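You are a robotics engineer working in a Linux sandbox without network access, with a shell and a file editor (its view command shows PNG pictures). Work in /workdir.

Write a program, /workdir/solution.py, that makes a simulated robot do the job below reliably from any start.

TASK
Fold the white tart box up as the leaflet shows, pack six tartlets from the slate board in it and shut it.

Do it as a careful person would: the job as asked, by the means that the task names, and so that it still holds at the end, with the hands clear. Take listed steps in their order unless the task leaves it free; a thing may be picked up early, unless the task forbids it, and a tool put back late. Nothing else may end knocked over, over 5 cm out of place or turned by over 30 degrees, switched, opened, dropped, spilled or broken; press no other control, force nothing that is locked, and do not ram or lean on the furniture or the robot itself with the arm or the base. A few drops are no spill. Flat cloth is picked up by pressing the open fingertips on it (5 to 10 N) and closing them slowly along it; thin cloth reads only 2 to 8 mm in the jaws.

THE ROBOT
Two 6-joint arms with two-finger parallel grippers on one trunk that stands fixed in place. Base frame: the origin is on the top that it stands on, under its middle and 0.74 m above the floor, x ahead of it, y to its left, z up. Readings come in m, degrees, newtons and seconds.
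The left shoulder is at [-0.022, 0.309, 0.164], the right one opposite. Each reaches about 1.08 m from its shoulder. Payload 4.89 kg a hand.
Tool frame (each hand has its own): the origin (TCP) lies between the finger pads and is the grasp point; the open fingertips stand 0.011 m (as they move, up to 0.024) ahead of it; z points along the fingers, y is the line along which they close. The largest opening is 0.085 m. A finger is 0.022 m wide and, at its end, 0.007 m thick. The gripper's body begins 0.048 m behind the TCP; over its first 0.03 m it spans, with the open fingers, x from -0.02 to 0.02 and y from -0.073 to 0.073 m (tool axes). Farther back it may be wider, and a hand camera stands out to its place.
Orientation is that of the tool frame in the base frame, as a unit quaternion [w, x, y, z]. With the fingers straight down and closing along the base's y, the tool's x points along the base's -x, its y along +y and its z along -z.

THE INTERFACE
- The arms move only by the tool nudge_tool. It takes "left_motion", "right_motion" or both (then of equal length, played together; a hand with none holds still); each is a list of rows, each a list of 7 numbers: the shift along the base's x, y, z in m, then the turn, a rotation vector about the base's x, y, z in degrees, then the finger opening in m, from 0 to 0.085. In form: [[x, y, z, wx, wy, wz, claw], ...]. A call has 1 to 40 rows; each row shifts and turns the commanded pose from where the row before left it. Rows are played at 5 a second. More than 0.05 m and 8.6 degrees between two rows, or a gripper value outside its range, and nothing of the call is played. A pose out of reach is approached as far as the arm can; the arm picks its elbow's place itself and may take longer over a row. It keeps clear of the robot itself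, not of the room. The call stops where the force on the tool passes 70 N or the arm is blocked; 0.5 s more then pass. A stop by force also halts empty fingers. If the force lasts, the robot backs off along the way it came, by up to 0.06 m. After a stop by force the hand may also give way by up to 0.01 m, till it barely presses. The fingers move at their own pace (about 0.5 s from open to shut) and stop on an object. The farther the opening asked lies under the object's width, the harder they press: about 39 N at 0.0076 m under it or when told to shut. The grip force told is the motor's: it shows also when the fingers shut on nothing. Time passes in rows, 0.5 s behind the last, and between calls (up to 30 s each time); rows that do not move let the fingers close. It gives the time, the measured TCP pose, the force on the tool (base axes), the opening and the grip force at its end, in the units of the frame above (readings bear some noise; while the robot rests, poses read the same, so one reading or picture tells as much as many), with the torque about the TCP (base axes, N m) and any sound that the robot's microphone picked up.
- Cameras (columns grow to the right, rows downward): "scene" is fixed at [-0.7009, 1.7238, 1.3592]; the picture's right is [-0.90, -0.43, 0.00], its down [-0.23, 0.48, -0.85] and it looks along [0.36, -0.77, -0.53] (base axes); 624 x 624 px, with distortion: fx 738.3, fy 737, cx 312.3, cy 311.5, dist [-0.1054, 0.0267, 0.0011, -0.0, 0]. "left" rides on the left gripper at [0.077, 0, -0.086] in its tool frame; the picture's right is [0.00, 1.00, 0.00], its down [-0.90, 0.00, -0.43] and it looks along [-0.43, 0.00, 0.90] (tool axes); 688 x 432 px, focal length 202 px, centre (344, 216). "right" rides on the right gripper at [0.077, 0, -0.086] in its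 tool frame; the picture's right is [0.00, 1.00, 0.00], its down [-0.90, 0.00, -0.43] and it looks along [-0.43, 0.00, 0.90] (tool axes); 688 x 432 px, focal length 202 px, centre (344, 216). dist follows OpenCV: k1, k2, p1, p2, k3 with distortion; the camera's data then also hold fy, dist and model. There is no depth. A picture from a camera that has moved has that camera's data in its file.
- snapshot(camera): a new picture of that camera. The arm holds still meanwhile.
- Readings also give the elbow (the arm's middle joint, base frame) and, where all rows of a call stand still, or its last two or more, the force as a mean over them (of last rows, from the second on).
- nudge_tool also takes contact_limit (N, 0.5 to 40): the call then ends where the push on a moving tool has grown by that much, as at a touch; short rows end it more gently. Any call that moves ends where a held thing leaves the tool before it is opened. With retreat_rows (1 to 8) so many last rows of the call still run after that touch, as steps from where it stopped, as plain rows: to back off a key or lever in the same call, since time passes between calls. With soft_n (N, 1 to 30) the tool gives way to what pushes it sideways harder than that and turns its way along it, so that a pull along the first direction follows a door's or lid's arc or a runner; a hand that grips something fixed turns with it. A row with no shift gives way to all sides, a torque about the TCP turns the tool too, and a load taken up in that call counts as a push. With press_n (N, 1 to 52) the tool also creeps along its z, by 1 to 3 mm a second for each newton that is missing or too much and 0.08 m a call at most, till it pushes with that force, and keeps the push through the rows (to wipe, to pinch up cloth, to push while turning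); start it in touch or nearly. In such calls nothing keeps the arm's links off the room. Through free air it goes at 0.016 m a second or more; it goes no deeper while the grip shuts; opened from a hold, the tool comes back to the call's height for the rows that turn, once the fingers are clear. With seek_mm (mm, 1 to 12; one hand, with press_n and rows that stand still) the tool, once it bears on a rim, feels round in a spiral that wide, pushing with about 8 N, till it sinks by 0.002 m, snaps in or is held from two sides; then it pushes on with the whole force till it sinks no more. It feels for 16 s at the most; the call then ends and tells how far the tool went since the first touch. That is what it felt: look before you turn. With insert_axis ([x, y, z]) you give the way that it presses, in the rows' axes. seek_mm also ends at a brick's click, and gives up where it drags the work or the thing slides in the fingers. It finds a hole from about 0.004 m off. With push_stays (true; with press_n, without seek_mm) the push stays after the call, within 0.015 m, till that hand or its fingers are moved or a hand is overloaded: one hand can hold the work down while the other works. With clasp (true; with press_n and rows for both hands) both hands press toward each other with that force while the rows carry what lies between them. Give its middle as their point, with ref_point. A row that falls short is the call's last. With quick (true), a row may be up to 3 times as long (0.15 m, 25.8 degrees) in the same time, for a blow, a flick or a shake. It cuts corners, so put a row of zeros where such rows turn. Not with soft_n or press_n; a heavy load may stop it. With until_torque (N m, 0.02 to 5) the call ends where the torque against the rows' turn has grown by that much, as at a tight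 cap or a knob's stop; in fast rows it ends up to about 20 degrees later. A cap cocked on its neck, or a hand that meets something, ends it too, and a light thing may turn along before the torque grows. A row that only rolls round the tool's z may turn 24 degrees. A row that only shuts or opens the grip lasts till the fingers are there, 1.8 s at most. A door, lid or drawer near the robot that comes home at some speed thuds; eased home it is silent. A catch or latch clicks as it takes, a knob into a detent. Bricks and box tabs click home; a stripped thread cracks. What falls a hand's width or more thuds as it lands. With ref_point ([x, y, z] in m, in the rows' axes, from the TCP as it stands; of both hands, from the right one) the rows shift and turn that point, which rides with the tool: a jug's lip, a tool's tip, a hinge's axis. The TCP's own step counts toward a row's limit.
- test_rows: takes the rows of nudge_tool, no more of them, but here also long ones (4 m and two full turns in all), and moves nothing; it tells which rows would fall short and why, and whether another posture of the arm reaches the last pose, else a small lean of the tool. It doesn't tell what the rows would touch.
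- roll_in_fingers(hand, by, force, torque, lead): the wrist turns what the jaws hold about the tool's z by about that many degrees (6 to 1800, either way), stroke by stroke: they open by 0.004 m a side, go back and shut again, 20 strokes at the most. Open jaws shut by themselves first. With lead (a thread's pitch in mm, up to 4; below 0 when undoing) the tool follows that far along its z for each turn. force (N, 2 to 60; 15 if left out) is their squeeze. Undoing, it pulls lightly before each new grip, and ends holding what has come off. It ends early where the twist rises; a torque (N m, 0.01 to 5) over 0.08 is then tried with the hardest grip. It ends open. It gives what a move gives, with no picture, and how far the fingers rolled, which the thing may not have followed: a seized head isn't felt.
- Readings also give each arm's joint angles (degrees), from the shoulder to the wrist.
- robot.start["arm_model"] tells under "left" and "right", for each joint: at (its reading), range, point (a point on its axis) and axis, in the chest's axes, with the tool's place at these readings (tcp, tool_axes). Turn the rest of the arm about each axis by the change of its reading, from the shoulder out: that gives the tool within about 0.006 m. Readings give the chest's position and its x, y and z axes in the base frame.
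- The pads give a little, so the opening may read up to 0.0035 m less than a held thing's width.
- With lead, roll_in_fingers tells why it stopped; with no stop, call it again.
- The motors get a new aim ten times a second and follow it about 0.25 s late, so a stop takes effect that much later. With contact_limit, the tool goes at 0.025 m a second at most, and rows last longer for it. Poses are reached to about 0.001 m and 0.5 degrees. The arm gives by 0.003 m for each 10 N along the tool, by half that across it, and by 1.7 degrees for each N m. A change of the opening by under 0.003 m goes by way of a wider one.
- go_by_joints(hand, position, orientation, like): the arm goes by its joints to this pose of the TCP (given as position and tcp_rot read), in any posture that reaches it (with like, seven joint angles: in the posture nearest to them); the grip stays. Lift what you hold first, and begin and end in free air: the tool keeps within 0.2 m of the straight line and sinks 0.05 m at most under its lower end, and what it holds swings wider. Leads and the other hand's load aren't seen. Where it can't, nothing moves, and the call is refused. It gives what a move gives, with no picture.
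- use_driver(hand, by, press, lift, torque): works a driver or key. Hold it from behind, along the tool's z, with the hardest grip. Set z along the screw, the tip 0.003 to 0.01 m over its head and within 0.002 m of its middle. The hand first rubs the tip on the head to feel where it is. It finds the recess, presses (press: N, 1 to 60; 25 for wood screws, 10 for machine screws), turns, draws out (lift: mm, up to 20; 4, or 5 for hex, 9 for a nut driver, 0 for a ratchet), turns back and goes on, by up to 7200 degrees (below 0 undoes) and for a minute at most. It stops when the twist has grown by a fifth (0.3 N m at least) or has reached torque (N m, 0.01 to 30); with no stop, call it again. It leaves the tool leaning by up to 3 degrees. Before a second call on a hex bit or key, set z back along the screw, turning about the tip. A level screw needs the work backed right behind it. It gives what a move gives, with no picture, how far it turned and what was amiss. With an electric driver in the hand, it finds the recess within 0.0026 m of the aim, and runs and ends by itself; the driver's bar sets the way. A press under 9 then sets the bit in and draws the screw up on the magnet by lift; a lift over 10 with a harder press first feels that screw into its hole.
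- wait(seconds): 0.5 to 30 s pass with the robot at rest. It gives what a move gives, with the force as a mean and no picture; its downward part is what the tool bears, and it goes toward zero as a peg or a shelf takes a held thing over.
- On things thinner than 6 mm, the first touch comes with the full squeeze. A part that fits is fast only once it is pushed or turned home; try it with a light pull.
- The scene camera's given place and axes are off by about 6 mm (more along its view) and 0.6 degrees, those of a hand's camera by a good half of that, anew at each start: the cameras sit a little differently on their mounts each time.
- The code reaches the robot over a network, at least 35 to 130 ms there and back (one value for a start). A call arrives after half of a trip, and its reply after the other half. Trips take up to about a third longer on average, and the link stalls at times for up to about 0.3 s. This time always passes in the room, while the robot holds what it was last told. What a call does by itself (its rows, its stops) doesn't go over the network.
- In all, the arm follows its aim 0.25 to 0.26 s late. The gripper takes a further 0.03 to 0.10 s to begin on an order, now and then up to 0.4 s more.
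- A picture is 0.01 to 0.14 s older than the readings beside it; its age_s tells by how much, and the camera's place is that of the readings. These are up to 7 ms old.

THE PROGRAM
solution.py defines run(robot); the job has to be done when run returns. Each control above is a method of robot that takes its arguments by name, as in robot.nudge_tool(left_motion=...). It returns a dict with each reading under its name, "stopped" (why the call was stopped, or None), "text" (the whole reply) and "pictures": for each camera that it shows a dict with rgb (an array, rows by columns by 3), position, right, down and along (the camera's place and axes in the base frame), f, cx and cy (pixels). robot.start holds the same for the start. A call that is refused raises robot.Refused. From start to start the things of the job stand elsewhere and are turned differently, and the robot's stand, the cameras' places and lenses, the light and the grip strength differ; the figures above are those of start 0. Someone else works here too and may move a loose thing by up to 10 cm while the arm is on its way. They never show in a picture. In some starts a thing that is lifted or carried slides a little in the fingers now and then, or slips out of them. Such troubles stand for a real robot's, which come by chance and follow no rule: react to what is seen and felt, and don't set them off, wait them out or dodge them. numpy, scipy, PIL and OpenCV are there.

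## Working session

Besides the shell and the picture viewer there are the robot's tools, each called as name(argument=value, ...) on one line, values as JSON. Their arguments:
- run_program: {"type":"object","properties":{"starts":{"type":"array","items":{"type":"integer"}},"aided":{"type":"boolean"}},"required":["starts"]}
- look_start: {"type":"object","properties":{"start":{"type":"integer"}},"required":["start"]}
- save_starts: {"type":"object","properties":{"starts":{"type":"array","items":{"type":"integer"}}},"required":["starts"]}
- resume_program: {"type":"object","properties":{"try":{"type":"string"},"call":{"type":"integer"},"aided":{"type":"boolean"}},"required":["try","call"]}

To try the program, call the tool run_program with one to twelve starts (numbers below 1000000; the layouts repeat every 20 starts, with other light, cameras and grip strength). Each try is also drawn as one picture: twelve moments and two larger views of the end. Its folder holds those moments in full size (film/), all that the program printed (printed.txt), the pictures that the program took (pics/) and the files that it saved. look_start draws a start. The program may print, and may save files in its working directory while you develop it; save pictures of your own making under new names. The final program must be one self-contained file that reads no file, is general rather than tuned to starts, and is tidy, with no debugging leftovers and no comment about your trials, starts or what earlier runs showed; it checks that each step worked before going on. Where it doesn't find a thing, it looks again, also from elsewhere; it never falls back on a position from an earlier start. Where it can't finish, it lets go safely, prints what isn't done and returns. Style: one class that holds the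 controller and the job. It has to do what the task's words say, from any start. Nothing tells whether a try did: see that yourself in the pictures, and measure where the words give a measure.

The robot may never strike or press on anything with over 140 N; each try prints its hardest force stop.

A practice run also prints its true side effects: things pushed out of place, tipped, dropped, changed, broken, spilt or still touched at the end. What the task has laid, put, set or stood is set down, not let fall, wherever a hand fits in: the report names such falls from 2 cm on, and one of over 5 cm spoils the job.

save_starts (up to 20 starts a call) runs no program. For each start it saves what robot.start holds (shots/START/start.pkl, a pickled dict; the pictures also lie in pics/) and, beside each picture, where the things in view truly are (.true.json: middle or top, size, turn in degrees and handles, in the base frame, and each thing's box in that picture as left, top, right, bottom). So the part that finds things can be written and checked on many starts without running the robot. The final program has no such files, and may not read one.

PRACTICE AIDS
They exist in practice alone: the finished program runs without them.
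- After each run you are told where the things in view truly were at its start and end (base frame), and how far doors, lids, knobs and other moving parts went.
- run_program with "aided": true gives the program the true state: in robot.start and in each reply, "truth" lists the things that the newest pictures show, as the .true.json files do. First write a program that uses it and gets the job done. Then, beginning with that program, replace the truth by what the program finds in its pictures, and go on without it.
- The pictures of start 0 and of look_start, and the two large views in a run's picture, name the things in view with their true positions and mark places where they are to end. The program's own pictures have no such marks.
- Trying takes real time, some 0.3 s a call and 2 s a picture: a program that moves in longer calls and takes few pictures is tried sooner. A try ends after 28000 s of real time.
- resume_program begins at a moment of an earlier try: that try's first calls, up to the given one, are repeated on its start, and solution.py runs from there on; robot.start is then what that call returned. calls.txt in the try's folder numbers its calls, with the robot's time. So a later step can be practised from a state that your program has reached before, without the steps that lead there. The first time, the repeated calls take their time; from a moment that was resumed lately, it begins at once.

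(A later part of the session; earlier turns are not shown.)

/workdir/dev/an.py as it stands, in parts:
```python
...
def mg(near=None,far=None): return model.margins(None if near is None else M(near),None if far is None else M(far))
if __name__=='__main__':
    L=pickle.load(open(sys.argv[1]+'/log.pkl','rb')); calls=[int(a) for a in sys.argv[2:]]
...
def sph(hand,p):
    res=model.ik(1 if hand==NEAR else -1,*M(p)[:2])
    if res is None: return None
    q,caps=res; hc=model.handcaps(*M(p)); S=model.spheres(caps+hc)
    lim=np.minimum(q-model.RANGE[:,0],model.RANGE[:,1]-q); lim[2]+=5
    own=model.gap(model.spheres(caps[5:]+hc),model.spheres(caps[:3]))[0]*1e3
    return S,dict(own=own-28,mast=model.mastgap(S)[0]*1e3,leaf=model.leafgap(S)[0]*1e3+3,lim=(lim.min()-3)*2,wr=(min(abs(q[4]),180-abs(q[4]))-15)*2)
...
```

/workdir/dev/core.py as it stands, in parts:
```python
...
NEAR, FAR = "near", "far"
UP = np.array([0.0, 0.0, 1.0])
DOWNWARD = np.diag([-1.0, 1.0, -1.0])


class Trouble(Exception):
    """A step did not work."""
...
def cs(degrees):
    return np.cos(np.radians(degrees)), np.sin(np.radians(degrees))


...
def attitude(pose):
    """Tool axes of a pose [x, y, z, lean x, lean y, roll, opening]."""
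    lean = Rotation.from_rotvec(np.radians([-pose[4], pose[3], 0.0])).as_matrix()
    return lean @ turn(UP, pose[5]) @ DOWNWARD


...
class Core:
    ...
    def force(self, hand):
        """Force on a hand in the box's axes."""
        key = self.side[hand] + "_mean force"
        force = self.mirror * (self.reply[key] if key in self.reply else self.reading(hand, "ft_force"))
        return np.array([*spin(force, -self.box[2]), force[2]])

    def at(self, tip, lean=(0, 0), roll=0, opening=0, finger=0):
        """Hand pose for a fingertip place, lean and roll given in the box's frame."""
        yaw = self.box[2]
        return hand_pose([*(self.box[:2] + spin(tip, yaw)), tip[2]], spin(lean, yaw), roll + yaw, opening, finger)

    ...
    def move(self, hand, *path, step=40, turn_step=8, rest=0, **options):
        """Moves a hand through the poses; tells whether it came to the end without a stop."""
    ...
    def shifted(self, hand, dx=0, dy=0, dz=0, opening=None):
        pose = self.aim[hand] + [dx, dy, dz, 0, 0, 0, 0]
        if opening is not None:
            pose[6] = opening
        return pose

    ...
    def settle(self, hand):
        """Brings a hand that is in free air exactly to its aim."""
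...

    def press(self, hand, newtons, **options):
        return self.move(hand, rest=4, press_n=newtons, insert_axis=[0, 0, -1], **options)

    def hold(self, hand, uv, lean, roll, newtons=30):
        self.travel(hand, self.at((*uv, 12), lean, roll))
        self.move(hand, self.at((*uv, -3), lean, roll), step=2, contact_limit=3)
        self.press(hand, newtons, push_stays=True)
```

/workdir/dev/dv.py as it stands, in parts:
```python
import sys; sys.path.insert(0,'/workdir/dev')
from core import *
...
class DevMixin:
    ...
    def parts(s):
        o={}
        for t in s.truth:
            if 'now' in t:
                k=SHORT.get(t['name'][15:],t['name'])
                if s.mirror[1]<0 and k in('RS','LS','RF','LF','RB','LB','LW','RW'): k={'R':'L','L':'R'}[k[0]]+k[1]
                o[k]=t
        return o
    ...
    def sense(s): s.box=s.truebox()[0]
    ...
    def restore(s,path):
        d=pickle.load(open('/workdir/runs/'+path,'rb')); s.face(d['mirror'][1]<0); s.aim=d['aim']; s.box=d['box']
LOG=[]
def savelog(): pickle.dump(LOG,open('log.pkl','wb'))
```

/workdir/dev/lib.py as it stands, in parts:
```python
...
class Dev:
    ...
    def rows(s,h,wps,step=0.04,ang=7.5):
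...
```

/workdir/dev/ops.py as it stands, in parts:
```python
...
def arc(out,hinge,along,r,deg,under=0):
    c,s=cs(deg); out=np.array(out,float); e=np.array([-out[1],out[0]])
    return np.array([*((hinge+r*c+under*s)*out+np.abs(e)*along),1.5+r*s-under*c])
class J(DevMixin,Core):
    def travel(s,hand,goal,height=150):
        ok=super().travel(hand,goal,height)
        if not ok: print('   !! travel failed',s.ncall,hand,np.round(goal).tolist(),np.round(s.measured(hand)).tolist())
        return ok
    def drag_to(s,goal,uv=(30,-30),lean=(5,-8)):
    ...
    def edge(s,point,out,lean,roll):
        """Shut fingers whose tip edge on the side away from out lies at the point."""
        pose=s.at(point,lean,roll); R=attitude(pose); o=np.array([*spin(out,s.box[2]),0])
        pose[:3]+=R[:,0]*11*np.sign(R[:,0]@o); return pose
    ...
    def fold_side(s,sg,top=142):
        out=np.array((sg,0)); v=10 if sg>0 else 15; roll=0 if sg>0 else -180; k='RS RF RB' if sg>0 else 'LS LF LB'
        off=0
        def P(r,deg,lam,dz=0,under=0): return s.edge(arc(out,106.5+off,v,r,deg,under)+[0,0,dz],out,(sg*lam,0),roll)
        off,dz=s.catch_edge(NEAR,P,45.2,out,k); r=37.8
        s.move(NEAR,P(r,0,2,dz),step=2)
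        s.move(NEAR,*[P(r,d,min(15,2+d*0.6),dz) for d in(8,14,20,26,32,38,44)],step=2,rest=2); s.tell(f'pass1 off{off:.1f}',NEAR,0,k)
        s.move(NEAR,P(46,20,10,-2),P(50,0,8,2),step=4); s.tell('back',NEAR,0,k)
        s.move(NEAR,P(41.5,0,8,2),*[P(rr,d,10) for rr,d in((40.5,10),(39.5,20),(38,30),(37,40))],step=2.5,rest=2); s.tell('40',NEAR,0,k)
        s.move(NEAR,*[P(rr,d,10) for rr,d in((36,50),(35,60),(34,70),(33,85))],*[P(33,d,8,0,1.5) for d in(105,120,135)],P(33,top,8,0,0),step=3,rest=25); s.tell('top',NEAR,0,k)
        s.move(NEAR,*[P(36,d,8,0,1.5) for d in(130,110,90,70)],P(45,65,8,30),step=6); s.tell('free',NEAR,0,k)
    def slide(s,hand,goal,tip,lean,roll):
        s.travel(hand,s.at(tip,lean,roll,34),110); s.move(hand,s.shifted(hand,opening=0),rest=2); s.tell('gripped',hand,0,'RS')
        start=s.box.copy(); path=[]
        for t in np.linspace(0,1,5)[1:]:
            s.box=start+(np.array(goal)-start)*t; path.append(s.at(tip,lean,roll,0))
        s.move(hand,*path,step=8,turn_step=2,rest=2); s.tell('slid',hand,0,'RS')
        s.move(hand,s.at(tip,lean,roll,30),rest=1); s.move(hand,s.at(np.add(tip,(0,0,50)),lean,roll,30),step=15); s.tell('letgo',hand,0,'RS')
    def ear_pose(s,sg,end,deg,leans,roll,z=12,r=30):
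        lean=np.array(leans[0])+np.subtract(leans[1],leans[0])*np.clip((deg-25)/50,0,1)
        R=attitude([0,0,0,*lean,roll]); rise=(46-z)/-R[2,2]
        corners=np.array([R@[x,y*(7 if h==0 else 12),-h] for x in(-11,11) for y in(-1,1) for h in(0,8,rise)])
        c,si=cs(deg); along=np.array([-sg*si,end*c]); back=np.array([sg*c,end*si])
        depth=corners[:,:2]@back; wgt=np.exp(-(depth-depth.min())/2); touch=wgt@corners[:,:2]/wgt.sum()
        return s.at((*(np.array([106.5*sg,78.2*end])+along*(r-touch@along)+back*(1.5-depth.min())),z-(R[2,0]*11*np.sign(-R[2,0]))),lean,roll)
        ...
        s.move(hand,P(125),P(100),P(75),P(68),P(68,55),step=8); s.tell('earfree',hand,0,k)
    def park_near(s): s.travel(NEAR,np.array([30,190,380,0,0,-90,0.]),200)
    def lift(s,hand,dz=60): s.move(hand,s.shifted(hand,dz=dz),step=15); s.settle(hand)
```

resume_program(try="023_start13", call=52, aided=true)

```text
start 13: the program ran to its end; ended at 321 s after 106 calls; force stops 1, the hardest at 73 N; side effects: tart box is still touched; picture: runs/025_start13/film.png
truly, at the start (base frame, m): white tart box middle [0.066, 0.167, 0.002], turned -11.0 degrees; tartlet middle [0.216, -0.138, 0.021], turned 109.0 degrees; white tart box inside top [0.066, 0.169, 0.003], turned -11.0 degrees; tartlet middle [0.231, -0.216, 0.021], turned 156.0 degrees; tartlet middle [0.155, -0.231, 0.021], turned 62.0 degrees; tartlet middle [0.078, -0.246, 0.021], turned -32.0 degrees; tartlet middle [0.063, -0.167, 0.021], turned -79.0 degrees; tartlet middle [0.14, -0.152, 0.021], turned 15.0 degrees; tart box leaflet middle [0.451, 0.106, 0.133], turned -95.0 degrees; white tart box right front ear middle [0.171, 0.037, 0.002], turned to -0.0 degrees (shut 90.0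, open 0.0); white tart box right side middle [0.192, 0.142, 0.002], turned to 0.0 degrees (shut 90.0, open 0.0); slate board middle [0.147, -0.192, 0.006], turned -79.0 degrees; white tart box right back ear middle [0.213, 0.243, 0.002], turned to 0.0 degrees (shut 90.0, open 0.0); white tart box wall top middle [0.04, 0.04, 0.002], turned to -0.0 degrees (shut 90.0, open 0.0); white tart box inner wall middle [0.035, 0.015, 0.002], turned to 0.0 degrees (shut 90.0, open 0.0); white tart box front wall middle [0.045, 0.065, 0.002], turned to -0.0 degrees (shut 90.0, open 0.0)
truly, at the end (base frame, m): white tart box middle [0.074, 0.223, 0.002], turned -9.0 degrees; white tart box inside top [0.074, 0.225, 0.003], turned -9.0 degrees; tartlet middle [0.231, -0.216, 0.021], turned 156.0 degrees; tartlet middle [0.155, -0.231, 0.021], turned 62.0 degrees; tartlet middle [0.063, -0.167, 0.021], turned -79.0 degrees; tartlet middle [0.14, -0.152, 0.021], turned 15.0 degrees; white tart box right front ear middle [0.163, 0.101, 0.024], turned to 6.8 degrees (shut 90.0, open 0.0); white tart box front wall middle [0.057, 0.12, 0.002], turned to 0.8 degrees (shut 90.0, open 0.0); white tart box back wall middle [0.091, 0.326, 0.002], turned to 0.0 degrees (shut 90.0, open 0.0); white tart box right side middle [0.183, 0.205, 0.024], turned to 79.0 degrees (shut 90.0, open 0.0); white tart box left side middle [-0.053, 0.244, 0.006], turned to 12.6 degrees (shut 90.0, open 0.0); white tart box right back ear middle [0.174, 0.293, 0.028], turned to 73.6 degrees (shut 90.0, open 0.0); white tart box wall top middle [0.053, 0.095, 0.002], turned to -0.3 degrees (shut 90.0, open 0.0); white tart box inner wall middle [0.049, 0.07, 0.003], turned to 0.4 degrees (shut 90.0,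 open 0.0); white tart box left back ear middle [-0.036, 0.346, 0.006], turned to 0.1 degrees (shut 90.0, open 0.0); white tart box left front ear middle [-0.07, 0.139, 0.007], turned to 0.5 degrees (shut 90.0, open 0.0)
truly, parts that move: white tart box right front ear turns from 90 (shut) to 0 (open) degrees: -0 at the start, -3.1 to 15.3 on the way, 6.8 at the end; white tart box right side turns from 90 (shut) to 0 (open) degrees: 0 at the start, 0 to 135.9 on the way, 79 at the end; white tart box right back ear turns from 90 (shut) to 0 (open) degrees: 0 at the start, -3.1 to 132.1 on the way, 73.6 at the end; white tart box wall top turns from 90 (shut) to 0 (open) degrees: -0 at the start, -0.3 to 0.6 on the way, -0.3 at the end; white tart box inner wall turns from 90 (shut) to 0 (open) degrees: 0 at the start, 0 to 0.4 on the way, 0.4 at the end; white tart box front wall turns from 90 (shut) to 0 (open) degrees: -0 at the start, -0.1 to 1.1 on the way, 0.8 at the end; white tart box back wall turns from 90 (shut) to 0 (open) degrees: -0 at the start, -0.2 to 0.1 on the way, 0 at the end; white tart box left side turns from 90 (shut) to 0 (open) degrees: 0.2 at the start, 0 to 34.2 on the way, 12.6 at the end
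.6] F[0.4, -0.0, -0.1] w0.1 LS=13 LB=0 [134.2, 174.0, 15.2] 
43:eartop [-64.0, 71.7, 15.8] F[-0.0, 0.0, -0.0] w0.1 LS=13 LB=0 [134.2, 174.0, 15.2] 
44:earfree [-78.4, 111.4, 71.6] F[0.0, -0.2, -0.3] w0.1 LS=13 LB=0 [134.2, 174.0, 15.2] 
== LB at call 47
52:gripped [110.2, -0.8, 20.9] F[-0.5, 0.1, 0.8] w2.9 RS=80 [133.0, 173.0, 15.1] 
53:slid [112.1, -0.4, 21.8] F[0.2, 0.3, -0.3] w3.3 RS=79 [112.0, 205.1, -9.9] 
55:letgo [111.4, -1.0, 72.7] F[0.2, 0.0, -0.4] w29.9 RS=79 [112.0, 205.1, -9.9] 
== held at call 61
66:ear0 [133.3, 98.3, 18.2] F[0.3, 0.5, -0.3] w0.0 RS=79 RB=-1 [112.0, 205.3, -9.9] 
67:ear45 [95.0, 117.7, 16.8] F[0.4, 0.5, 0.4] w0.0 RS=88 RB=39 [112.0, 205.3, -9.9] 
68:ear90 [74.2, 92.6, 14.5] F[0.5, 0.4, 0.4] w0.0 RS=83 RB=87 [112.0, 205.3, -9.9] 
69:eartop [70.8, 66.5, 14.9] F[0.3, 1.0, 0.6] w0.0 RS=77 RB=132 [112.0, 205.3, -9.9] 
70:earfree [86.7, 105.6, 70.1] F[-0.4, -0.8, -0.1] w0.0 RS=70 RB=74 [112.0, 205.3, -9.9] 
   !! miss 71 near 215
   !! miss 72 near 216
   !! miss 73 near 216
   !! miss 74 near 216
   !! miss 75 near 216
   !! miss 76 near 216
   !! miss 77 near 216
   !! travel failed 77 near [-38.0, 137.0, 88.0, -10.0, 2.0, -100.0, 0.0] [147.0, 248.0, 111.0, 7.0, -3.0, -100.0, 0.0]
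   !! miss 78 near 228
78:ear0 [24.2, 48.6, 86.9] F[0.3, -0.8, -0.1] w0.0 LS=13 [112.0, 205.2, -9.8] 
   !! miss 79 near 227
79:ear45 [59.5, 28.8, 87.3] F[0.3, -0.1, 0.1] w0.0 LF=0 [112.0, 205.3, -9.9] 
   !! miss 80 near 227
80:ear90 [78.9, 51.5, 87.9] F[-0.2, 0.2, 0.0] w0.0 LF=0 [112.0, 205.3, -9.9] 
   !! miss 81 near 227
81:eartop [78.7, 77.7, 88.2] F[-0.1, -0.1, 0.0] w0.0 LF=0 [112.0, 205.3, -9.9] 
   !! miss 82 near 227
82:earfree [65.8, 39.2, 143.4] F[0.1, 0.6, -0.9] w0.0 LS=13 LF=0 [112.0, 205.2, -9.8] 
== LF at call 85
   !! miss 86 near 228
   !! miss 87 near 228
   !! miss 102 far 16
102:ear0 [141.3, -88.7, 29.5] F[22.8, -8.6, 33.0] w0.0 RS=56 RF=-1 [112.4, 204.4, -9.9] 
   !! miss 103 far 22
103:ear45 [101.2, -104.8, 37.8] F[11.0, 2.0, 53.3] w0.0 RS=92 RF=5 [109.6, 199.8, -15.9] 
   !! 104 far stopped in row 6 (right hand): the force on the tool passed its limit at 73 N (the readings are from after the stop); the commanded pose is now the me
104:ear90 [97.1, -102.0, 38.8] F[0.9, 1.4, 1.8] w0.0 RS=89 RF=1 [104.8, 202.0, -16.5] 
   !! miss 105 far 21
105:eartop [75.7, -61.7, 38.0] F[-1.1, -24.8, 60.3] w0.0 RS=92 RF=15 [74.6, 227.0, -6.0] 
106:earfree [85.8, -101.1, 71.7] F[0.2, 0.0, 0.7] w0.0 RS=79 RF=7 [74.0, 223.4, -9.3] 
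== ears at call 106
```

```bash
cd /workdir; head -n 18 runs/025_start13/printed.txt | cut -c1-200; grep -n -A1 "miss 8[89]\|miss 9" runs/025_start13/printed.txt | head;  python3 dev/an.py runs/025_start13 71 102 | cut -c1-250
```

```text
11:gripped [109.7, 11.0, 20.8] F[-0.1, 0.2, -0.1] w2.9 RS=80 [105.2, 196.4, -0.4] 
12:slid [109.9, 10.6, 20.7] F[0.0, 0.2, 0.3] w3.2 RS=80 [130.0, 171.8, 15.7] 
14:letgo [109.9, 11.0, 72.2] F[0.0, 0.0, -0.2] w30.1 RS=79 [130.0, 171.8, 15.7] 
28:edge dz-2.5 r42.2 [-161.9, 16.0, 0.1] F[-8.0, 0.3, 3.0] w0.1 LS=0 LF=0 LB=0 [130.8, 172.2, 15.8] 
30:pass1 off0.5 [-149.0, 17.0, 24.2] F[-14.9, 4.1, 4.5] w0.1 LS=34 LF=0 LB=0 [134.2, 173.8, 15.2] 
31:back [-166.7, 16.3, 2.3] F[-0.3, 0.2, -0.3] w0.1 LS=13 LF=0 LB=0 [134.2, 173.8, 15.2] 
32:40 [-145.1, 16.8, 23.9] F[0.0, -0.2, -0.1] w0.1 LS=13 LF=0 LB=0 [134.2, 173.8, 15.2] 
34:top [-91.5, 16.0, 21.5] F[-0.2, -0.1, -0.1] w0.1 LS=13 LF=0 LB=0 [134.2, 174.0, 15.2] 
35:free [-135.1, 16.5, 72.1] F[0.5, -0.0, 0.2] w0.1 LS=13 LF=0 LB=0 [134.2, 174.0, 15.2] 
== sides at call 35
40:ear0 [-129.8, 97.4, 19.0] F[0.8, 0.4, -0.3] w0.1 LS=13 LB=0 [134.2, 174.0, 15.2] 
41:ear45 [-91.6, 120.0, 17.0] F[-0.2, -0.2, -0.1] w0.1 LS=13 LB=0 [134.2, 174.0, 15.2] 
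42:ear90 [-66.0, 100.7, 16.6] F[0.4, -0.0, -0.1] w0.1 LS=13 LB=0 [134.2, 174.0, 15.2] 
43:eartop [-64.0, 71.7, 15.8] F[-0.0, 0.0, -0.0] w0.1 LS=13 LB=0 [134.2, 174.0, 15.2] 
44:earfree [-78.4, 111.4, 71.6] F[0.0, -0.2, -0.3] w0.1 LS=13 LB=0 [134.2, 174.0, 15.2] 
== LB at call 47
52:gripped [110.2, -0.8, 20.9] F[-0.5, 0.1, 0.8] w2.9 RS=80 [133.0, 173.0, 15.1] 
53:slid [112.1, -0.4, 21.8] F[0.2, 0.3, -0.3] w3.3 RS=79 [112.0, 205.1, -9.9] 
71 3 near [156, 252, 110, 8, -3, -100, 0] N:q[18, -45, 150, 97, 91, -82] own 32(11,1) mast 167(1) leaf 42(2) F:q[51, 21, 141, 185, 67, -114] own 139(6,2) mast 59(14) leaf 23(1) NF:126(14,11)
71 6 near [59, 195, 110, -1, -1, -100, 0] N:q[56, -42, 151, 109, 91, -44] own 56(13,1) mast 114(14) leaf 32(1) F:q[51, 21, 141, 185, 67, -114] own 139(6,2) mast 59(14) leaf 23(1) NF:117(9,11)
71 9 near [-38, 137, 110, -10, 2, -100, 0] N:q[91, -20, 144, 125, 100, -9] own 119(6,2) mast 70(14) leaf 33(1) F:q[51, 21, 141, 185, 67, -114] own 139(6,2) mast 59(14) leaf 23(1) NF:151(9,14)
102 2 far [230, 88, 69, 9, -17, 80, 0] N:q[55, -14, 152, 116, 97, 91] own 78(6,2) mast 64(13) leaf 34(1) F:q[49, 14, 124, 144, 72, -31] own 215(6,2) mast 132(6) leaf 27(11) NF:86(7,9)
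102 4 far [230, 88, 49, 9, -17, 80, 0] N:q[55, -14, 152, 116, 97, 91] own 78(6,2) mast 64(13) leaf 34(1) F:q[49, 17, 125, 148, 72, -31] own 212(6,2) mast 132(6) leaf 19(11) NF:93(7,9)
102 5 far [230, 88, 39, 9, -17, 80, 0] N:q[55, -14, 152, 116, 97, 91] own 78(6,2) mast 64(13) leaf 34(1) F:q[49, 18, 125, 149, 72, -31] own 211(6,2) mast 132(6) leaf 15(11) NF:96(7,9)
```

```bash
cd /workdir; cat > solution.py <<'E'
import sys; sys.path.insert(0,'/workdir/dev')
from ops import *
def run(robot):
    s=J(robot); s.restore('023_start13/state_right.pkl'); s.settle(FAR); s.sense()
    s.hold(FAR,(0,-52),(8,-25),90,25); s.sense()
    out=np.array((1,0))
    def Pin(d): p=arc(out,106.5,0,36,d,-1.5); return s.edge(p,-out,(-12,0),0)
    def Pout(d): return s.edge(arc(out,106.5,0,36,d,1.5),out,(15,0),0)
    def st(tag):
        print(tag,s.parts()['RS']['now'],np.round(s.force(NEAR)[[0,2]],1).tolist(),end=' | ')
    s.travel(NEAR,Pin(110),110)
    for d in(75,70,65,60,65,70,75,100): s.move(NEAR,Pin(d),step=3,rest=10); st(d)
    s.reply=robot.wait(seconds=30); st('wait'); print()
    for d in(45,100): s.move(NEAR,Pin(d),step=3,rest=10); st(d)
    s.reply=robot.wait(seconds=30); st('wait'); print()
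    s.travel(NEAR,Pout(40),110)
    for d in(75,85,95,85,75,50,115,50): s.move(NEAR,Pout(d),step=3,rest=10); st(d)
    s.reply=robot.wait(seconds=30); st('wait'); print()
E
```

```text
(no output)
```

resume_program(try="023_start13", call=52, aided=true)

```text
start 13: the program ran to its end; ended at 294 s after 43 calls; force stops 0; side effects: tart box is still touched; picture: runs/026_start13/film.png
truly, at the start (base frame, m): white tart box middle [0.066, 0.167, 0.002], turned -11.0 degrees; tartlet middle [0.216, -0.138, 0.021], turned 109.0 degrees; white tart box inside top [0.066, 0.169, 0.003], turned -11.0 degrees; tartlet middle [0.231, -0.216, 0.021], turned 156.0 degrees; tartlet middle [0.155, -0.231, 0.021], turned 62.0 degrees; tartlet middle [0.078, -0.246, 0.021], turned -32.0 degrees; tartlet middle [0.063, -0.167, 0.021], turned -79.0 degrees; tartlet middle [0.14, -0.152, 0.021], turned 15.0 degrees; tart box leaflet middle [0.451, 0.106, 0.133], turned -95.0 degrees; white tart box right front ear middle [0.171, 0.037, 0.002], turned to -0.0 degrees (shut 90.0, open 0.0); white tart box right side middle [0.192, 0.142, 0.002], turned to 0.0 degrees (shut 90.0, open 0.0); slate board middle [0.147, -0.192, 0.006], turned -79.0 degrees; white tart box right back ear middle [0.213, 0.243, 0.002], turned to 0.0 degrees (shut 90.0, open 0.0); white tart box wall top middle [0.04, 0.04, 0.002], turned to -0.0 degrees (shut 90.0, open 0.0); white tart box inner wall middle [0.035, 0.015, 0.002], turned to 0.0 degrees (shut 90.0, open 0.0); white tart box front wall middle [0.045, 0.065, 0.002], turned to -0.0 degrees (shut 90.0, open 0.0)
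truly, at the end (base frame, m): white tart box middle [0.106, 0.197, 0.002], turned 0.0 degrees; white tart box inside top [0.106, 0.199, 0.003], turned 0.0 degrees; tartlet middle [0.231, -0.216, 0.021], turned 156.0 degrees; tartlet middle [0.155, -0.231, 0.021], turned 62.0 degrees; tartlet middle [0.063, -0.167, 0.021], turned -79.0 degrees; white tart box right side middle [0.217, 0.197, 0.024], turned to 78.8 degrees (shut 90.0, open 0.0); white tart box front wall middle [0.105, 0.093, 0.002], turned to 0.2 degrees (shut 90.0, open 0.0); white tart box wall top middle [0.105, 0.067, 0.002], turned to -0.0 degrees (shut 90.0, open 0.0); white tart box inner wall middle [0.105, 0.042, 0.002], turned to -0.0 degrees (shut 90.0, open 0.0); white tart box right back ear middle [0.218, 0.3, 0.023], turned to -0.9 degrees (shut 90.0, open 0.0); white tart box right front ear middle [0.216, 0.09, 0.024], turned to -0.9 degrees (shut 90.0, open 0.0); white tart box left front ear middle [-0.024, 0.091, 0.002], turned to 0.2 degrees (shut 90.0, open 0.0); white tart box left side middle [-0.023, 0.198, 0.002], turned to 0.2 degrees (shut 90.0, open 0.0); white tart box back wall middle [0.106, 0.301, 0.002], turned to 0.0 degrees (shut 90.0, open 0.0); tart box leaflet middle [0.451, 0.106, 0.133], turned -95.0 degrees; white tart box right lid wing middle [0.226, 0.403, 0.002], turned to 0.0 degrees (shut 90.0, open 0.0)
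truly, parts that move: white tart box right front ear turns from 90 (shut) to 0 (open) degrees: -0 at the start, -1.1 to -0 on the way, -0.9 at the end; white tart box right side turns from 90 (shut) to 0 (open) degrees: 0 at the start, 0 to 112.2 on the way, 78.8 at the end; white tart box right back ear turns from 90 (shut) to 0 (open) degrees: 0 at the start, -1.1 to 0 on the way, -0.9 at the end; white tart box wall top turns from 90 (shut) to 0 (open) degrees: -0 at the start, -0 to -0 on the way, -0 at the end; white tart box inner wall turns from 90 (shut) to 0 (open) degrees: 0 at the start, 0 to 0 on the way, -0 at the end; white tart box front wall turns from 90 (shut) to 0 (open) degrees: -0 at the start, -0 to 0.2 on the way, 0.2 at the end; white tart box left front ear turns from 90 (shut) to 0 (open) degrees: 0.2 at the start, 0.2 to 0.2 on the way, 0.2 at the end; white tart box left side turns from 90 (shut) to 0 (open) degrees: 0.2 at the start, 0.2 to 0.2 on the way, 0.2 at the end
   !! travel failed 16 near [182.0, 196.0, 56.0, -12.0, 0.0, -0.0, 0.0] [181.0, 197.0, 66.0, -12.0, 0.0, -0.0, 0.0]
75 78.8 [-0.1, -0.1] | 70 78.3 [-0.1, -0.1] | 65 74.4 [0.5, 1.9] | 60 69.1 [-0.3, 0.5] | 65 69.1 [-0.0, 0.0] | 70 69.1 [-0.0, -0.1] | 75 69.1 [0.1, -0.2] | 100 69.1 [0.2, 0.1] | wait 69.1 [0.0, -0.0] | 
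45 55.1 [-0.6, 0.1] | 100 63.0 [0.0, 0.1] | wait 63.0 [-0.0, -0.0] | 
75 72.6 [-0.0, 0.1] | 85 82.2 [0.7, 0.2] | 95 91.7 [0.6, -0.2] | 85 82.7 [0.2, -0.1] | 75 78.9 [-0.1, 0.1] | 50 78.9 [0.1, -0.1] | 115 112.2 [1.7, 0.2] | 50 78.9 [0.0, 0.0] | wait 78.8 [0.0, 0.0] |
```

```bash
cd /workdir; python3 - <<'E'
s=open('dev/core.py').read()
a=s.index('    def travel('); b=s.index('    def press(')
s=s[:a]+'''    def way_round(self, start, goal):
        """Poses that keep the near hand at a distance from its own shoulder."""
        ends = [pose[:2] - NEAR_FOOT for pose in (start, goal)]
        bearings = [np.arctan2(x, -y) for x, y in ends]
        radii = [max(np.linalg.norm(end), ELBOW_ROOM) for end in ends]
        count = int(abs(bearings[1] - bearings[0]) / 0.2)
        poses = []
        for share in np.linspace(0, 1, count + 2)[1:-1]:
            pose = start + share * (goal - start)
            bearing, radius = np.interp(share, [0, 1], bearings), np.interp(share, [0, 1], radii)
            pose[:2] = NEAR_FOOT + radius * np.array([np.sin(bearing), -np.cos(bearing)])
            poses.append(pose)
        return poses

    def travel(self, hand, goal, height=150):
        """Up, across and down to a pose."""
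        start, over = self.aim[hand].copy(), goal.copy()
        start[2] = max(start[2], height)
        over[2] = max(over[2], height)
        between = self.way_round(start, over) if hand == NEAR else []
        return (self.move(hand, start, *between, over) and self.settle(hand)
                and self.move(hand, goal, step=25, rest=1) and self.settle(hand))

'''+s[b:]
s=s.replace('DOWNWARD = np.diag([-1.0, 1.0, -1.0])','DOWNWARD = np.diag([-1.0, 1.0, -1.0])\nNEAR_FOOT = np.array([60.0, 420.0])\nELBOW_ROOM = 272')
open('dev/core.py','w').write(s)
s=open('dev/ops.py').read()
s=s.replace("""np.round(s.measured(hand)).tolist())
""","""np.round(s.measured(hand)).tolist()); savelog(); raise Trouble('travel')
""")
a=s.index('    def ear_pose('); b=s.index('    def park_near')
s=s[:a]+'''    def ear_pose(s,sg,end,deg,leans,roll,z=14):
        lean=np.array(leans[0])+np.subtract(leans[1],leans[0])*np.clip((deg-15)/50,0,1)
        R=attitude([0,0,0,*lean,roll]); finger=-sg*np.sign(R[0,1]); rise=(44-z)/-R[2,2]
        corners=np.array([R@[x,finger*y,-h] for x in(-11,11) for y,h in((0,0),(7,0),(12,8),(12,rise),(0,rise))])
        c,si=cs(deg); along=np.array([-sg*si,end*c]); back=np.array([sg*c,end*si]); r=np.interp(deg,[90,150],[30,36])
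        depth=corners[:,:2]@back; wgt=np.exp(-(depth-depth.min())/2); touch=wgt@corners[:,:2]/wgt.sum()
        tip=np.array([106.5*sg,78.2*end])+along*(r-touch@along)+back*(1.5-depth.min())
        outside=np.interp(deg,[115,150],[126,108.5])
        opening=max(outside-sg*tip[0],0)*np.clip((deg-35)/35,0,1)
        return s.at((*tip,z),lean,roll,opening,finger)
    def fold_ear(s,hand,sg,end,leans,roll,z=14,top=152):
        k=('R' if sg>0 else 'L'); k=f"{k}S {k}{'F' if end<0 else 'B'}"
        def P(deg,dz=0): return s.ear_pose(sg,end,deg,leans,roll,z)+[0,0,dz,0,0,0,0]
        s.travel(hand,P(-36,45),110); s.move(hand,P(-36),step=10)
        s.move(hand,*[P(d) for d in range(-20,91,10)],step=6,rest=2); s.tell('ear90',hand,0,k)
        s.move(hand,*[P(d) for d in np.linspace(100,top,7)],step=4,rest=6); s.tell('eartop',hand,0,k)
        s.move(hand,*[P(d) for d in(140,130,120,110,100,90,80,72)],P(72,55),step=8); s.tell('earfree',hand,0,k)
'''+s[b:]
s=s.replace("""s.move(NEAR,P(41.5,0,8,2),*[P(rr,d,10) for rr,d in((40.5,10),(39.5,20),(38,30),(37,40))],step=2.5,rest=2)""",
"""s.move(NEAR,P(38,0,12,2),step=3,rest=2); s.tell('under',NEAR,0,k); off-=2
        s.move(NEAR,*[P(rr,d,12) for rr,d in((39,10),(38,20),(37,30),(36,40))],step=2.5,rest=2)""")
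s=s.replace("for rr,d in((36,50),(35,60),(34,70),(33,85))]","for rr,d in((36,50),(35,60),(34,70),(33,85))]")
s=s.replace("step=3,rest=25); s.tell('top'","step=3,rest=6); s.tell('top'")
open('dev/ops.py','w').write(s)
E
cat > dev/dry.py <<'E'
import sys; sys.path.insert(0,'/workdir/dev')
from an import *
import ops,dv
class Dry:
    """Kinematic stand-in: mix in ahead of the job class."""
    def __init__(s,robot=None):
        s.mirror=np.ones(3); s.side={NEAR:'left',FAR:'right'}; s.reply={'stopped':None}; s.rows=[]; s.box=np.array([106,195,0.])
        s.aim={NEAR:np.array([230,190,110,0,0,-90,0.]),FAR:np.array([150,50,150,0,0,90,0.])}; s.tag=''
    def restore(s,path): d=pickle.load(open('/workdir/runs/'+path,'rb')); s.aim=d['aim']; s.box=d['box']
    def measured(s,hand): return s.aim[hand].copy() if not hasattr(s,'last') or s.last[0]!=hand else s.last[1].copy()
    def force(s,hand): return np.array([10.,10,3])
    def sense(s): pass
    def tell(s,tag,*a,**k): s.tag=tag
    def mark(s,name): s.stage=name
    def snap(s,*a): pass
    def catch_edge(s,hand,P,R,out,k,want=10): s.travel(hand,P(R+7,0,2,10),120); s.move(hand,P(R+7,0,2,-1)); return 0,-1
    def send(s,hand,part,rows,options):
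        s.ncall+=1; s.last=(hand,part[-1]); import inspect
        fn=[f.function for f in inspect.stack(0)[2:7] if f.function not in('move','<module>','run','settle','dry')][::-1]
        s.rows.append((s.stage+':'+'/'.join(fn),hand,part,s.aim[FAR if hand==NEAR else NEAR].copy()))
def report(s,limit=10):
    out={}
    for name,hand,part,other in s.rows:
        O=sph(FAR if hand==NEAR else NEAR,other)
        for p in part[1::2]+[part[-1]]:
            x=sph(hand,p)
            m={'ik':-999} if x is None else dict(x[1],NF=model.gap(x[0],O[0])[0]*1e3-8 if O else -999)
            for k,v in m.items():
                key=(name,hand,k)
                if v<limit and v<out.get(key,(999,))[0]: out[key]=(round(v),np.round(p).astype(int).tolist())
    for k,v in out.items(): print(*k,*v)
if __name__=='__main__':
    import importlib.util
    spec=importlib.util.spec_from_file_location('sol','/workdir/solution.py'); m=importlib.util.module_from_spec(spec); spec.loader.exec_module(m)
    made=[]
    class D(Dry,m.J):
        def __init__(s,r): Dry.__init__(s); made.append(s)
    m.J=D; m.savelog=lambda:None; m.run(None); report(made[0],int(sys.argv[1]) if len(sys.argv)>1 else 10); print(made[0].ncall,'calls')
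E
cat > solution.py <<'E'
import sys; sys.path.insert(0,'/workdir/dev')
from ops import *
def run(robot):
    s=J(robot); s.restore('023_start13/state_right.pkl'); s.settle(FAR); s.sense()
    s.slide(NEAR,(128,172,16),(110,10,22),(10,0),-90); s.sense()
    s.hold(FAR,(40,-50),(0,-30),0,35); s.sense()
    s.fold_side(-1); s.sense(); s.mark('sides')
    s.fold_ear(NEAR,-1,1,((-15,-25),(-12,-25)),-90); s.lift(FAR); s.sense(); s.mark('LB')
    s.slide(NEAR,(110,205,-10),(110,-10,22),(10,0),-90); s.sense()
    s.hold(FAR,(70,-105),(10,-30),180,20); s.sense(); s.mark('held')
    s.fold_ear(NEAR,1,1,((5,-20),(8,-12)),-90); s.sense(); s.mark('RB')
    s.fold_ear(NEAR,-1,-1,((-10,0),(-5,5)),-90); s.lift(FAR); s.sense(); s.mark('LF')
    s.travel(FAR,s.at((130,-130,80),(10,-15),90))
    s.hold(NEAR,(-50,20),(10,-20),45,20); s.sense()
    s.fold_ear(FAR,1,-1,((10,-15),(5,-12)),90); s.mark('ears'); savelog()
E
python3 dev/dry.py
```

```text
:hold/travel/travel far leaf 9 [99, 134, 119, 4, -26, 81, 0]
:fold_side/catch_edge/travel/travel near NF -7 [157, 157, 120, 6, 2, -104, 20]
LB:slide/travel/travel near mast -5 [33, 146, 110, -1, -20, -74, 41]
LB:slide/travel/travel near NF -22 [175, 160, 110, 6, -5, -74, 36]
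LB:slide near NF 0 [221, 175, 45, 10, -2, -100, 30]
LB:hold/travel/travel far NF 0 [184, 123, 114, 8, -29, 16, 0]
RB:fold_ear near leaf 2 [-43, 141, 38, -10, 2, -100, 0]
RB:fold_ear near own -8 [2, 165, 37, -4, 6, -100, 23]
62 calls
```

```bash
cd /workdir; python3 - <<'E'
s=open('dev/core.py').read()
s=s.replace("""            poses.append(pose)
        return poses""","""            pose[3:5] = start[3:5] * max(0, 1 - 3 * share) + goal[3:5] * max(0, 3 * share - 2)
            poses.append(pose)
        return poses""")
s=s.replace("for share in np.linspace(0, 1, count + 2)[1:-1]:","for share in np.linspace(0, 1, count + 2)[1:-1] if count > 1 else []:")
open('dev/core.py','w').write(s)
s=open('dev/ops.py').read()
s+="""    def stand_back(s,roll=None):
        s.lift(FAR,70); s.travel(FAR,np.array([170,-20,150,0,-20,s.aim[FAR][5] if roll is None else roll,0.]))
"""
open('dev/ops.py','w').write(s)
E
cat > solution.py <<'E'
import sys; sys.path.insert(0,'/workdir/dev')
from ops import *
def run(robot):
    s=J(robot); s.restore('023_start13/state_right.pkl'); s.settle(FAR); s.sense(); s.stand_back(20)
    s.slide(NEAR,(128,172,16),(110,10,22),(10,0),-90); s.sense()
    s.travel(NEAR,s.at((-168,15,95),(0,0),-180),110)
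    s.hold(FAR,(40,-50),(0,-30),0,35); s.sense()
    s.fold_side(-1); s.sense(); s.mark('sides')
    s.fold_ear(NEAR,-1,1,((-15,-25),(-12,-25)),-90); s.stand_back(90); s.sense(); s.mark('LB')
    s.slide(NEAR,(110,205,-10),(110,-10,22),(10,0),-90); s.sense()
    s.travel(NEAR,s.ear_pose(1,1,-36,((5,-20),(8,-12)),-90,75),110)
    s.hold(FAR,(70,-105),(10,-30),180,20); s.sense(); s.mark('held')
    s.fold_ear(NEAR,1,1,((5,-20),(8,-12)),-90); s.sense(); s.mark('RB')
    s.fold_ear(NEAR,-1,-1,((-6,0),(-6,-2)),-90); s.stand_back(90); s.sense(); s.mark('LF')
    s.hold(NEAR,(-50,20),(10,-20),45,20); s.sense()
    s.fold_ear(FAR,1,-1,((10,-15),(5,-12)),90); s.mark('ears'); savelog()
E
python3 dev/dry.py
```

```text
:stand_back/lift far leaf 9 [99, 134, 102, 4, -26, 81, 0]
:stand_back/travel/travel far leaf 9 [99, 134, 158, 4, -26, 81, 0]
RB:fold_ear near leaf 8 [-42, 140, 38, -6, 1, -100, 0]
71 calls
```

resume_program(try="023_start13", call=52, aided=true)

```text
start 13: the program ran to its end; ended at 308 s after 99 calls; force stops 0; side effects: tart box is still touched; tart box left back ear is still touched; picture: runs/027_start13/film.png
truly, at the start (base frame, m): white tart box middle [0.066, 0.167, 0.002], turned -11.0 degrees; tartlet middle [0.216, -0.138, 0.021], turned 109.0 degrees; white tart box inside top [0.066, 0.169, 0.003], turned -11.0 degrees; tartlet middle [0.231, -0.216, 0.021], turned 156.0 degrees; tartlet middle [0.155, -0.231, 0.021], turned 62.0 degrees; tartlet middle [0.078, -0.246, 0.021], turned -32.0 degrees; tartlet middle [0.063, -0.167, 0.021], turned -79.0 degrees; tartlet middle [0.14, -0.152, 0.021], turned 15.0 degrees; tart box leaflet middle [0.451, 0.106, 0.133], turned -95.0 degrees; white tart box right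 front ear middle [0.171, 0.037, 0.002], turned to -0.0 degrees (shut 90.0, open 0.0); white tart box right side middle [0.192, 0.142, 0.002], turned to 0.0 degrees (shut 90.0, open 0.0); slate board middle [0.147, -0.192, 0.006], turned -79.0 degrees; white tart box right back ear middle [0.213, 0.243, 0.002], turned to 0.0 degrees (shut 90.0, open 0.0); white tart box wall top middle [0.04, 0.04, 0.002], turned to -0.0 degrees (shut 90.0, open 0.0); white tart box inner wall middle [0.035, 0.015, 0.002], turned to 0.0 degrees (shut 90.0, open 0.0); white tart box front wall middle [0.045, 0.065, 0.002], turned to -0.0 degrees (shut 90.0, open 0.0)
truly, at the end (base frame, m): white tart box middle [0.108, 0.2, 0.002], turned -8.0 degrees; white tart box inside top [0.108, 0.201, 0.003], turned -8.0 degrees; tartlet middle [0.231, -0.216, 0.021], turned 156.0 degrees; tartlet middle [0.155, -0.231, 0.021], turned 62.0 degrees; tartlet middle [0.063, -0.167, 0.021], turned -79.0 degrees; white tart box right front ear middle [0.179, 0.106, 0.03], turned to 80.3 degrees (shut 90.0, open 0.0); white tart box left side middle [-0.005, 0.216, 0.023], turned to 71.0 degrees (shut 90.0, open 0.0); white tart box left back ear middle [0.026, 0.307, 0.029], turned to 48.8 degrees (shut 90.0, open 0.0); white tart box left front ear middle [0.01, 0.129, 0.032], turned to 78.4 degrees (shut 90.0, open 0.0); white tart box back wall middle [0.122, 0.303, 0.002], turned to 0.1 degrees (shut 90.0, open 0.0); white tart box right side middle [0.218, 0.184, 0.024], turned to 77.5 degrees (shut 90.0, open 0.0); white tart box front wall middle [0.093, 0.096, 0.002], turned to 0.0 degrees (shut 90.0, open 0.0); white tart box wall top middle [0.09, 0.071, 0.002], turned to 1.0 degrees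 (shut 90.0, open 0.0); white tart box inner wall middle [0.086, 0.046, 0.002], turned to -0.0 degrees (shut 90.0, open 0.0); white tart box right back ear middle [0.206, 0.27, 0.029], turned to 78.2 degrees (shut 90.0, open 0.0); white tart box lid middle [0.136, 0.401, 0.002], turned to -0.1 degrees (shut 90.0, open 0.0)
truly, parts that move: white tart box right front ear turns from 90 (shut) to 0 (open) degrees: -0 at the start, -1.1 to 149.8 on the way, 80.3 at the end; white tart box right side turns from 90 (shut) to 0 (open) degrees: 0 at the start, 0 to 91.9 on the way, 77.5 at the end; white tart box right back ear turns from 90 (shut) to 0 (open) degrees: 0 at the start, -1.1 to 145.5 on the way, 78.2 at the end; white tart box wall top turns from 90 (shut) to 0 (open) degrees: -0 at the start, -0 to 1.1 on the way, 1 at the end; white tart box inner wall turns from 90 (shut) to 0 (open) degrees: 0 at the start, 0 to 0 on the way, -0 at the end; white tart box front wall turns from 90 (shut) to 0 (open) degrees: -0 at the start, -0.1 to 2.6 on the way, 0 at the end; white tart box left front ear turns from 90 (shut) to 0 (open) degrees: 0.2 at the start, -3.7 to 146.1 on the way, 78.4 at the end; white tart box left side turns from 90 (shut) to 0 (open) degrees: 0.2 at the start, -0 to 134.9 on the way, 71 at the end
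9:gripped [109.0, 9.1, 21.7] F[-0.2, 0.0, 0.1] w3.0 RS=80 [104.1, 196.8, -0.6] 
10:slid [109.2, 10.6, 22.2] F[0.1, 0.1, 0.1] w3.4 RS=80 [126.7, 172.7, 16.0] 
12:letgo [109.6, 11.5, 71.9] F[-0.4, 0.2, -0.3] w29.9 RS=79 [126.7, 172.7, 16.0] 
29:edge dz-2.5 r42.2 [-161.3, 14.7, -0.1] F[-10.9, 1.6, 3.6] w0.0 LS=0 LF=0 LB=0 [127.6, 173.2, 15.9] 
31:pass1 off1.7 [-148.9, 15.7, 23.9] F[-16.0, 3.0, 5.3] w0.0 LS=36 LF=0 LB=0 [130.6, 174.6, 15.4] 
32:back [-166.5, 13.6, 3.2] F[-0.0, 0.2, 0.4] w0.0 LS=14 LF=0 LB=0 [130.6, 174.6, 15.4] 
33:under [-155.2, 13.8, 2.4] F[-2.2, 0.1, 2.8] w0.0 LS=14 LF=0 LB=0 [130.6, 174.6, 15.4] 
34:40 [-145.1, 14.2, 22.6] F[-9.9, -0.2, -3.0] w0.0 LS=43 LF=-4 LB=0 [130.6, 174.6, 15.4] 
35:top [-89.3, 13.2, 21.8] F[-2.8, 0.1, 5.7] w0.0 LS=135 LF=-1 LB=-1 [133.8, 175.2, 14.4] 
36:free [-133.9, 14.4, 71.5] F[0.7, 0.4, -0.4] w0.0 LS=72 LF=-1 LB=-1 [133.4, 175.2, 14.4] 
== sides at call 36
42:ear90 [-104.8, 114.8, 12.0] F[-21.0, 33.1, 20.8] w46.9 LS=105 LB=43 [137.0, 170.6, 15.0] tilt3
43:eartop [-94.2, 71.4, 12.0] F[0.6, 2.3, 3.9] w27.7 LS=88 LB=85 [154.2, 150.6, 18.9] 
44:earfree [-103.9, 115.4, 63.8] F[0.6, -0.7, -0.8] w43.3 LS=72 LB=42 [154.0, 150.8, 18.8] 
== LB at call 51
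54:gripped [109.5, -9.0, 20.6] F[-0.2, 0.0, 0.2] w2.6 RS=80 [151.6, 151.0, 18.8] 
55:slid [109.7, -10.8, 21.2] F[-0.3, -0.3, -0.0] w3.2 RS=80 [109.2, 202.6, -9.5] 
57:letgo [109.4, -9.2, 71.2] F[-0.3, -0.2, -0.9] w30.1 RS=79 [109.2, 202.6, -9.5] 
== held at call 65
73:ear90 [103.0, 96.7, 9.4] F[0.6, 1.8, 1.2] w47.5 RS=92 RB=92 [106.1, 199.9, -7.9] 
74:eartop [96.7, 63.9, 11.5] F[-0.1, 0.8, 0.0] w25.0 RS=76 RB=146 [106.1, 200.1, -7.7] 
75:earfree [105.5, 105.8, 64.9] F[-0.2, 0.2, -0.9] w41.0 RS=73 RB=78 [106.1, 200.1, -7.7] 
== RB at call 75
79:ear90 [-103.9, -90.8, 11.4] F[-0.4, -0.7, 0.2] w44.8 LS=79 LF=91 [106.4, 200.0, -7.5] 
80:eartop [-96.6, -57.8, 11.3] F[-0.3, -0.3, -0.0] w23.7 LS=83 LF=146 [107.6, 200.8, -8.1] 
81:earfree [-106.8, -100.7, 66.5] F[-0.2, -1.0, 0.5] w39.1 LS=74 LF=78 [107.6, 200.8, -8.1] 
== LF at call 88
97:ear90 [103.8, -89.8, 12.3] F[0.2, -0.8, 0.3] w45.1 RS=84 RF=90 [107.6, 200.0, -8.1] 
98:eartop [97.6, -56.2, 13.2] F[2.1, -1.7, -0.3] w22.1 RS=88 RF=150 [107.6, 200.0, -8.1] 
99:earfree [105.5, -98.1, 67.7] F[-0.3, -0.2, -0.4] w40.2 RS=78 RF=80 [107.6, 200.0, -8.1] 
== ears at call 99
```

```bash
cd /workdir; head -n 16 runs/027_start13/printed.txt | cut -c1-160
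```

```text
9:gripped [109.0, 9.1, 21.7] F[-0.2, 0.0, 0.1] w3.0 RS=80 [104.1, 196.8, -0.6] 
10:slid [109.2, 10.6, 22.2] F[0.1, 0.1, 0.1] w3.4 RS=80 [126.7, 172.7, 16.0] 
12:letgo [109.6, 11.5, 71.9] F[-0.4, 0.2, -0.3] w29.9 RS=79 [126.7, 172.7, 16.0] 
29:edge dz-2.5 r42.2 [-161.3, 14.7, -0.1] F[-10.9, 1.6, 3.6] w0.0 LS=0 LF=0 LB=0 [127.6, 173.2, 15.9] 
31:pass1 off1.7 [-148.9, 15.7, 23.9] F[-16.0, 3.0, 5.3] w0.0 LS=36 LF=0 LB=0 [130.6, 174.6, 15.4] 
32:back [-166.5, 13.6, 3.2] F[-0.0, 0.2, 0.4] w0.0 LS=14 LF=0 LB=0 [130.6, 174.6, 15.4] 
33:under [-155.2, 13.8, 2.4] F[-2.2, 0.1, 2.8] w0.0 LS=14 LF=0 LB=0 [130.6, 174.6, 15.4] 
34:40 [-145.1, 14.2, 22.6] F[-9.9, -0.2, -3.0] w0.0 LS=43 LF=-4 LB=0 [130.6, 174.6, 15.4] 
35:top [-89.3, 13.2, 21.8] F[-2.8, 0.1, 5.7] w0.0 LS=135 LF=-1 LB=-1 [133.8, 175.2, 14.4] 
36:free [-133.9, 14.4, 71.5] F[0.7, 0.4, -0.4] w0.0 LS=72 LF=-1 LB=-1 [133.4, 175.2, 14.4] 
== sides at call 36
42:ear90 [-104.8, 114.8, 12.0] F[-21.0, 33.1, 20.8] w46.9 LS=105 LB=43 [137.0, 170.6, 15.0] tilt3
43:eartop [-94.2, 71.4, 12.0] F[0.6, 2.3, 3.9] w27.7 LS=88 LB=85 [154.2, 150.6, 18.9] 
44:earfree [-103.9, 115.4, 63.8] F[0.6, -0.7, -0.8] w43.3 LS=72 LB=42 [154.0, 150.8, 18.8] 
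== LB at call 51
54:gripped [109.5, -9.0, 20.6] F[-0.2, 0.0, 0.2] w2.6 RS=80 [151.6, 151.0, 18.8] 
```

```bash
cd /workdir; python3 - <<'E'
s=open('dev/ops.py').read()
s=s.replace("""    def ear_pose(s,sg,end,deg,leans,roll,z=14):
        lean=np.array(leans[0])+np.subtract(leans[1],leans[0])*np.clip((deg-15)/50,0,1)""",
"""    def ear_pose(s,sg,end,deg,leans,roll,z=14,back_off=False):
        lean=[np.interp(deg,[0,30,60,90,150],np.array(leans)[:,i]) for i in(0,1)]""")
s=s.replace("outside=np.interp(deg,[115,150],[126,108.5])","outside=110 if back_off else np.interp(deg,[115,150],[126,108.5])")
s=s.replace("z=14,top=152)","z=14,top=165)")
s=s.replace("def P(deg,dz=0): return s.ear_pose(sg,end,deg,leans,roll,z)+","def P(deg,dz=0,b=False): return s.ear_pose(sg,end,deg,leans,roll,z,b)+")
s=s.replace("*[P(d) for d in(140,130,120,110,100,90,80,72)],P(72,55)","*[P(d,0,True) for d in(150,135,120,110,100,90,80)],P(74,0,True),P(74,55,True)")
s=s.replace("v=10 if sg>0 else 15","v=10 if sg>0 else -22")
s=s.replace("""        start=s.box.copy(); path=[]
        for t in np.linspace(0,1,5)[1:]:
            s.box=start+(np.array(goal)-start)*t; path.append(s.at(tip,lean,roll,0))""","""        path=[]
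        for g in np.atleast_2d(goal):
            for b in np.linspace(s.box,g,4)[1:]:
                s.box=b; path.append(s.at(tip,lean,roll,0))""")
s+="""    def raise_front(s,u=0):
        out=np.array((0,-1)); off=0; k='FW WT IW RS LS RF LF'
        def P(r,deg,lam,dz=0,under=0): return s.edge(arc(out,81.5+off,u,r,deg,under)+[0,0,dz],out,(0,-lam),90)
        off,dz=s.catch_edge(FAR,P,93.5,out,k); r=88
        s.move(FAR,P(r,0,2,dz),step=2)
        s.move(FAR,*[P(r,d,min(20,2+d*1.2),dz) for d in(4,8,12,16,20,25,30)],step=2,rest=2); s.tell(f'pass1 off{off:.1f}',FAR,0,k)
        s.move(FAR,P(94,15,15,-2),P(100,0,15,3),step=4); s.tell('back',FAR,0,k)
        s.move(FAR,*[P(rr,d,20,3) for rr,d in((88,0),(84,8),(82,20),(80,35))],step=3,rest=2); s.tell('35',FAR,0,k)
        s.move(FAR,*[P(rr,d,20) for rr,d in((80,50),(81,62),(82,75),(83,90))],step=5,rest=2); s.tell('90',FAR,0,k)
    def roll_front(s,u=0):
        k='FW WT IW RS LS RF LF'; out=np.array((0,-1))
        def W(phi,lam): c,si=cs(phi); return s.edge((u,-81.5+38*si-1.5*c,46.7+38*c+1.5*si),out,(0,-lam),90)
        for ph in((15,30),(45,60),(75,)): s.move(FAR,*[W(p,20*(1-p/75)) for p in ph],step=3,rest=2); s.tell(f'wt{ph}',FAR,0,k)
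        s.move(FAR,s.at((u,-50,58),(0,0),180)); s.tell('turned',FAR,0,k)
        def I(psi,gap):
            c,si=cs(psi); v=-74.8+29*c+1.5*si
            return s.at((u,v,46.7-29*si+1.5*c),(0,0),180,v+83+gap,-1)
        s.move(FAR,s.at((u,-50,58),(0,0),180,42,-1),I(0,8),step=3,rest=2); s.tell('iw0',FAR,-1,k)
        for ps in(((10,6),(20,3)),((30,0),(40,0)),((50,0),(60,0)),((70,0),(80,0)),((90,-1),)):
            s.move(FAR,*[I(*p) for p in ps],step=2.5,rest=2); s.tell(f'iw{ps[-1]}',FAR,-1,k)
        s.move(FAR,s.shifted(FAR,opening=30),rest=2); s.tell('open',FAR,0,k)
LBL=((-12,-22),(-20,-14),(-24,-4),(-22,-5),(-12,-15))
RBL=((6,-20),(14,-10),(14,-2),(10,-8),(8,-12))
LFL=((-6,0),(-8,-2),(-6,-4),(-6,-4),(-6,-2))
RFL=((10,-12),(10,-12),(8,-12),(5,-12),(5,-12))
"""
open('dev/ops.py','w').write(s)
E
cat > solution.py <<'E'
import sys; sys.path.insert(0,'/workdir/dev')
from ops import *
def run(robot):
    s=J(robot); s.restore('023_start13/state_sides.pkl'); s.stand_back(90); s.sense()
    s.slide(NEAR,[(132,195,5),(130,174,19)],(110,10,22),(10,0),-90); s.sense()
    s.travel(NEAR,s.ear_pose(-1,1,-36,LBL,-90,75),110)
    s.hold(FAR,(40,-50),(0,-30),90,20); s.sense()
    s.fold_ear(NEAR,-1,1,LBL,-90); s.stand_back(90); s.sense(); s.mark('LB')
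    s.slide(NEAR,[(132,195,5),(110,205,-10)],(110,-10,22),(10,0),-90); s.sense()
    s.travel(NEAR,s.ear_pose(1,1,-36,RBL,-90,75),110)
    s.hold(FAR,(70,-105),(10,-30),180,20); s.sense(); s.mark('held')
    s.fold_ear(NEAR,1,1,RBL,-90); s.sense(); s.mark('RB')
    s.fold_ear(NEAR,-1,-1,LFL,-90); s.stand_back(90); s.sense(); s.mark('LF')
    s.slide(NEAR,(135,205,0),(110,-10,22),(10,0),-90); s.sense()
    s.hold(NEAR,(60,35),(28,0),0,35); s.sense()
    s.fold_ear(FAR,1,-1,RFL,90); s.mark('ears'); s.sense()
    s.raise_front(); s.mark('raised')
    s.roll_front(); s.mark('rolled'); savelog()
E
python3 dev/dry.py
```

```text
:fold_ear near leaf 8 [-9, 233, 26, -21, -12, -71, 42]
held:fold_ear near leaf 9 [261, 265, 36, 2, -21, -100, 0]
RB:fold_ear near leaf 8 [-42, 140, 38, -6, 1, -100, 0]
LF:fold_ear/travel/travel far leaf -1 [274, 113, 82, 10, -12, 90, 0]
LF:fold_ear far leaf -20 [274, 113, 37, 10, -12, 90, 0]
LF:fold_ear far NF 8 [238, 150, 37, 5, -12, 90, 15]
raised:roll_front far leaf 6 [135, 155, 82, 0, 0, 180, 0]
raised:roll_front far NF 9 [135, 153, 82, 0, 0, 158, 0]
86 calls
```

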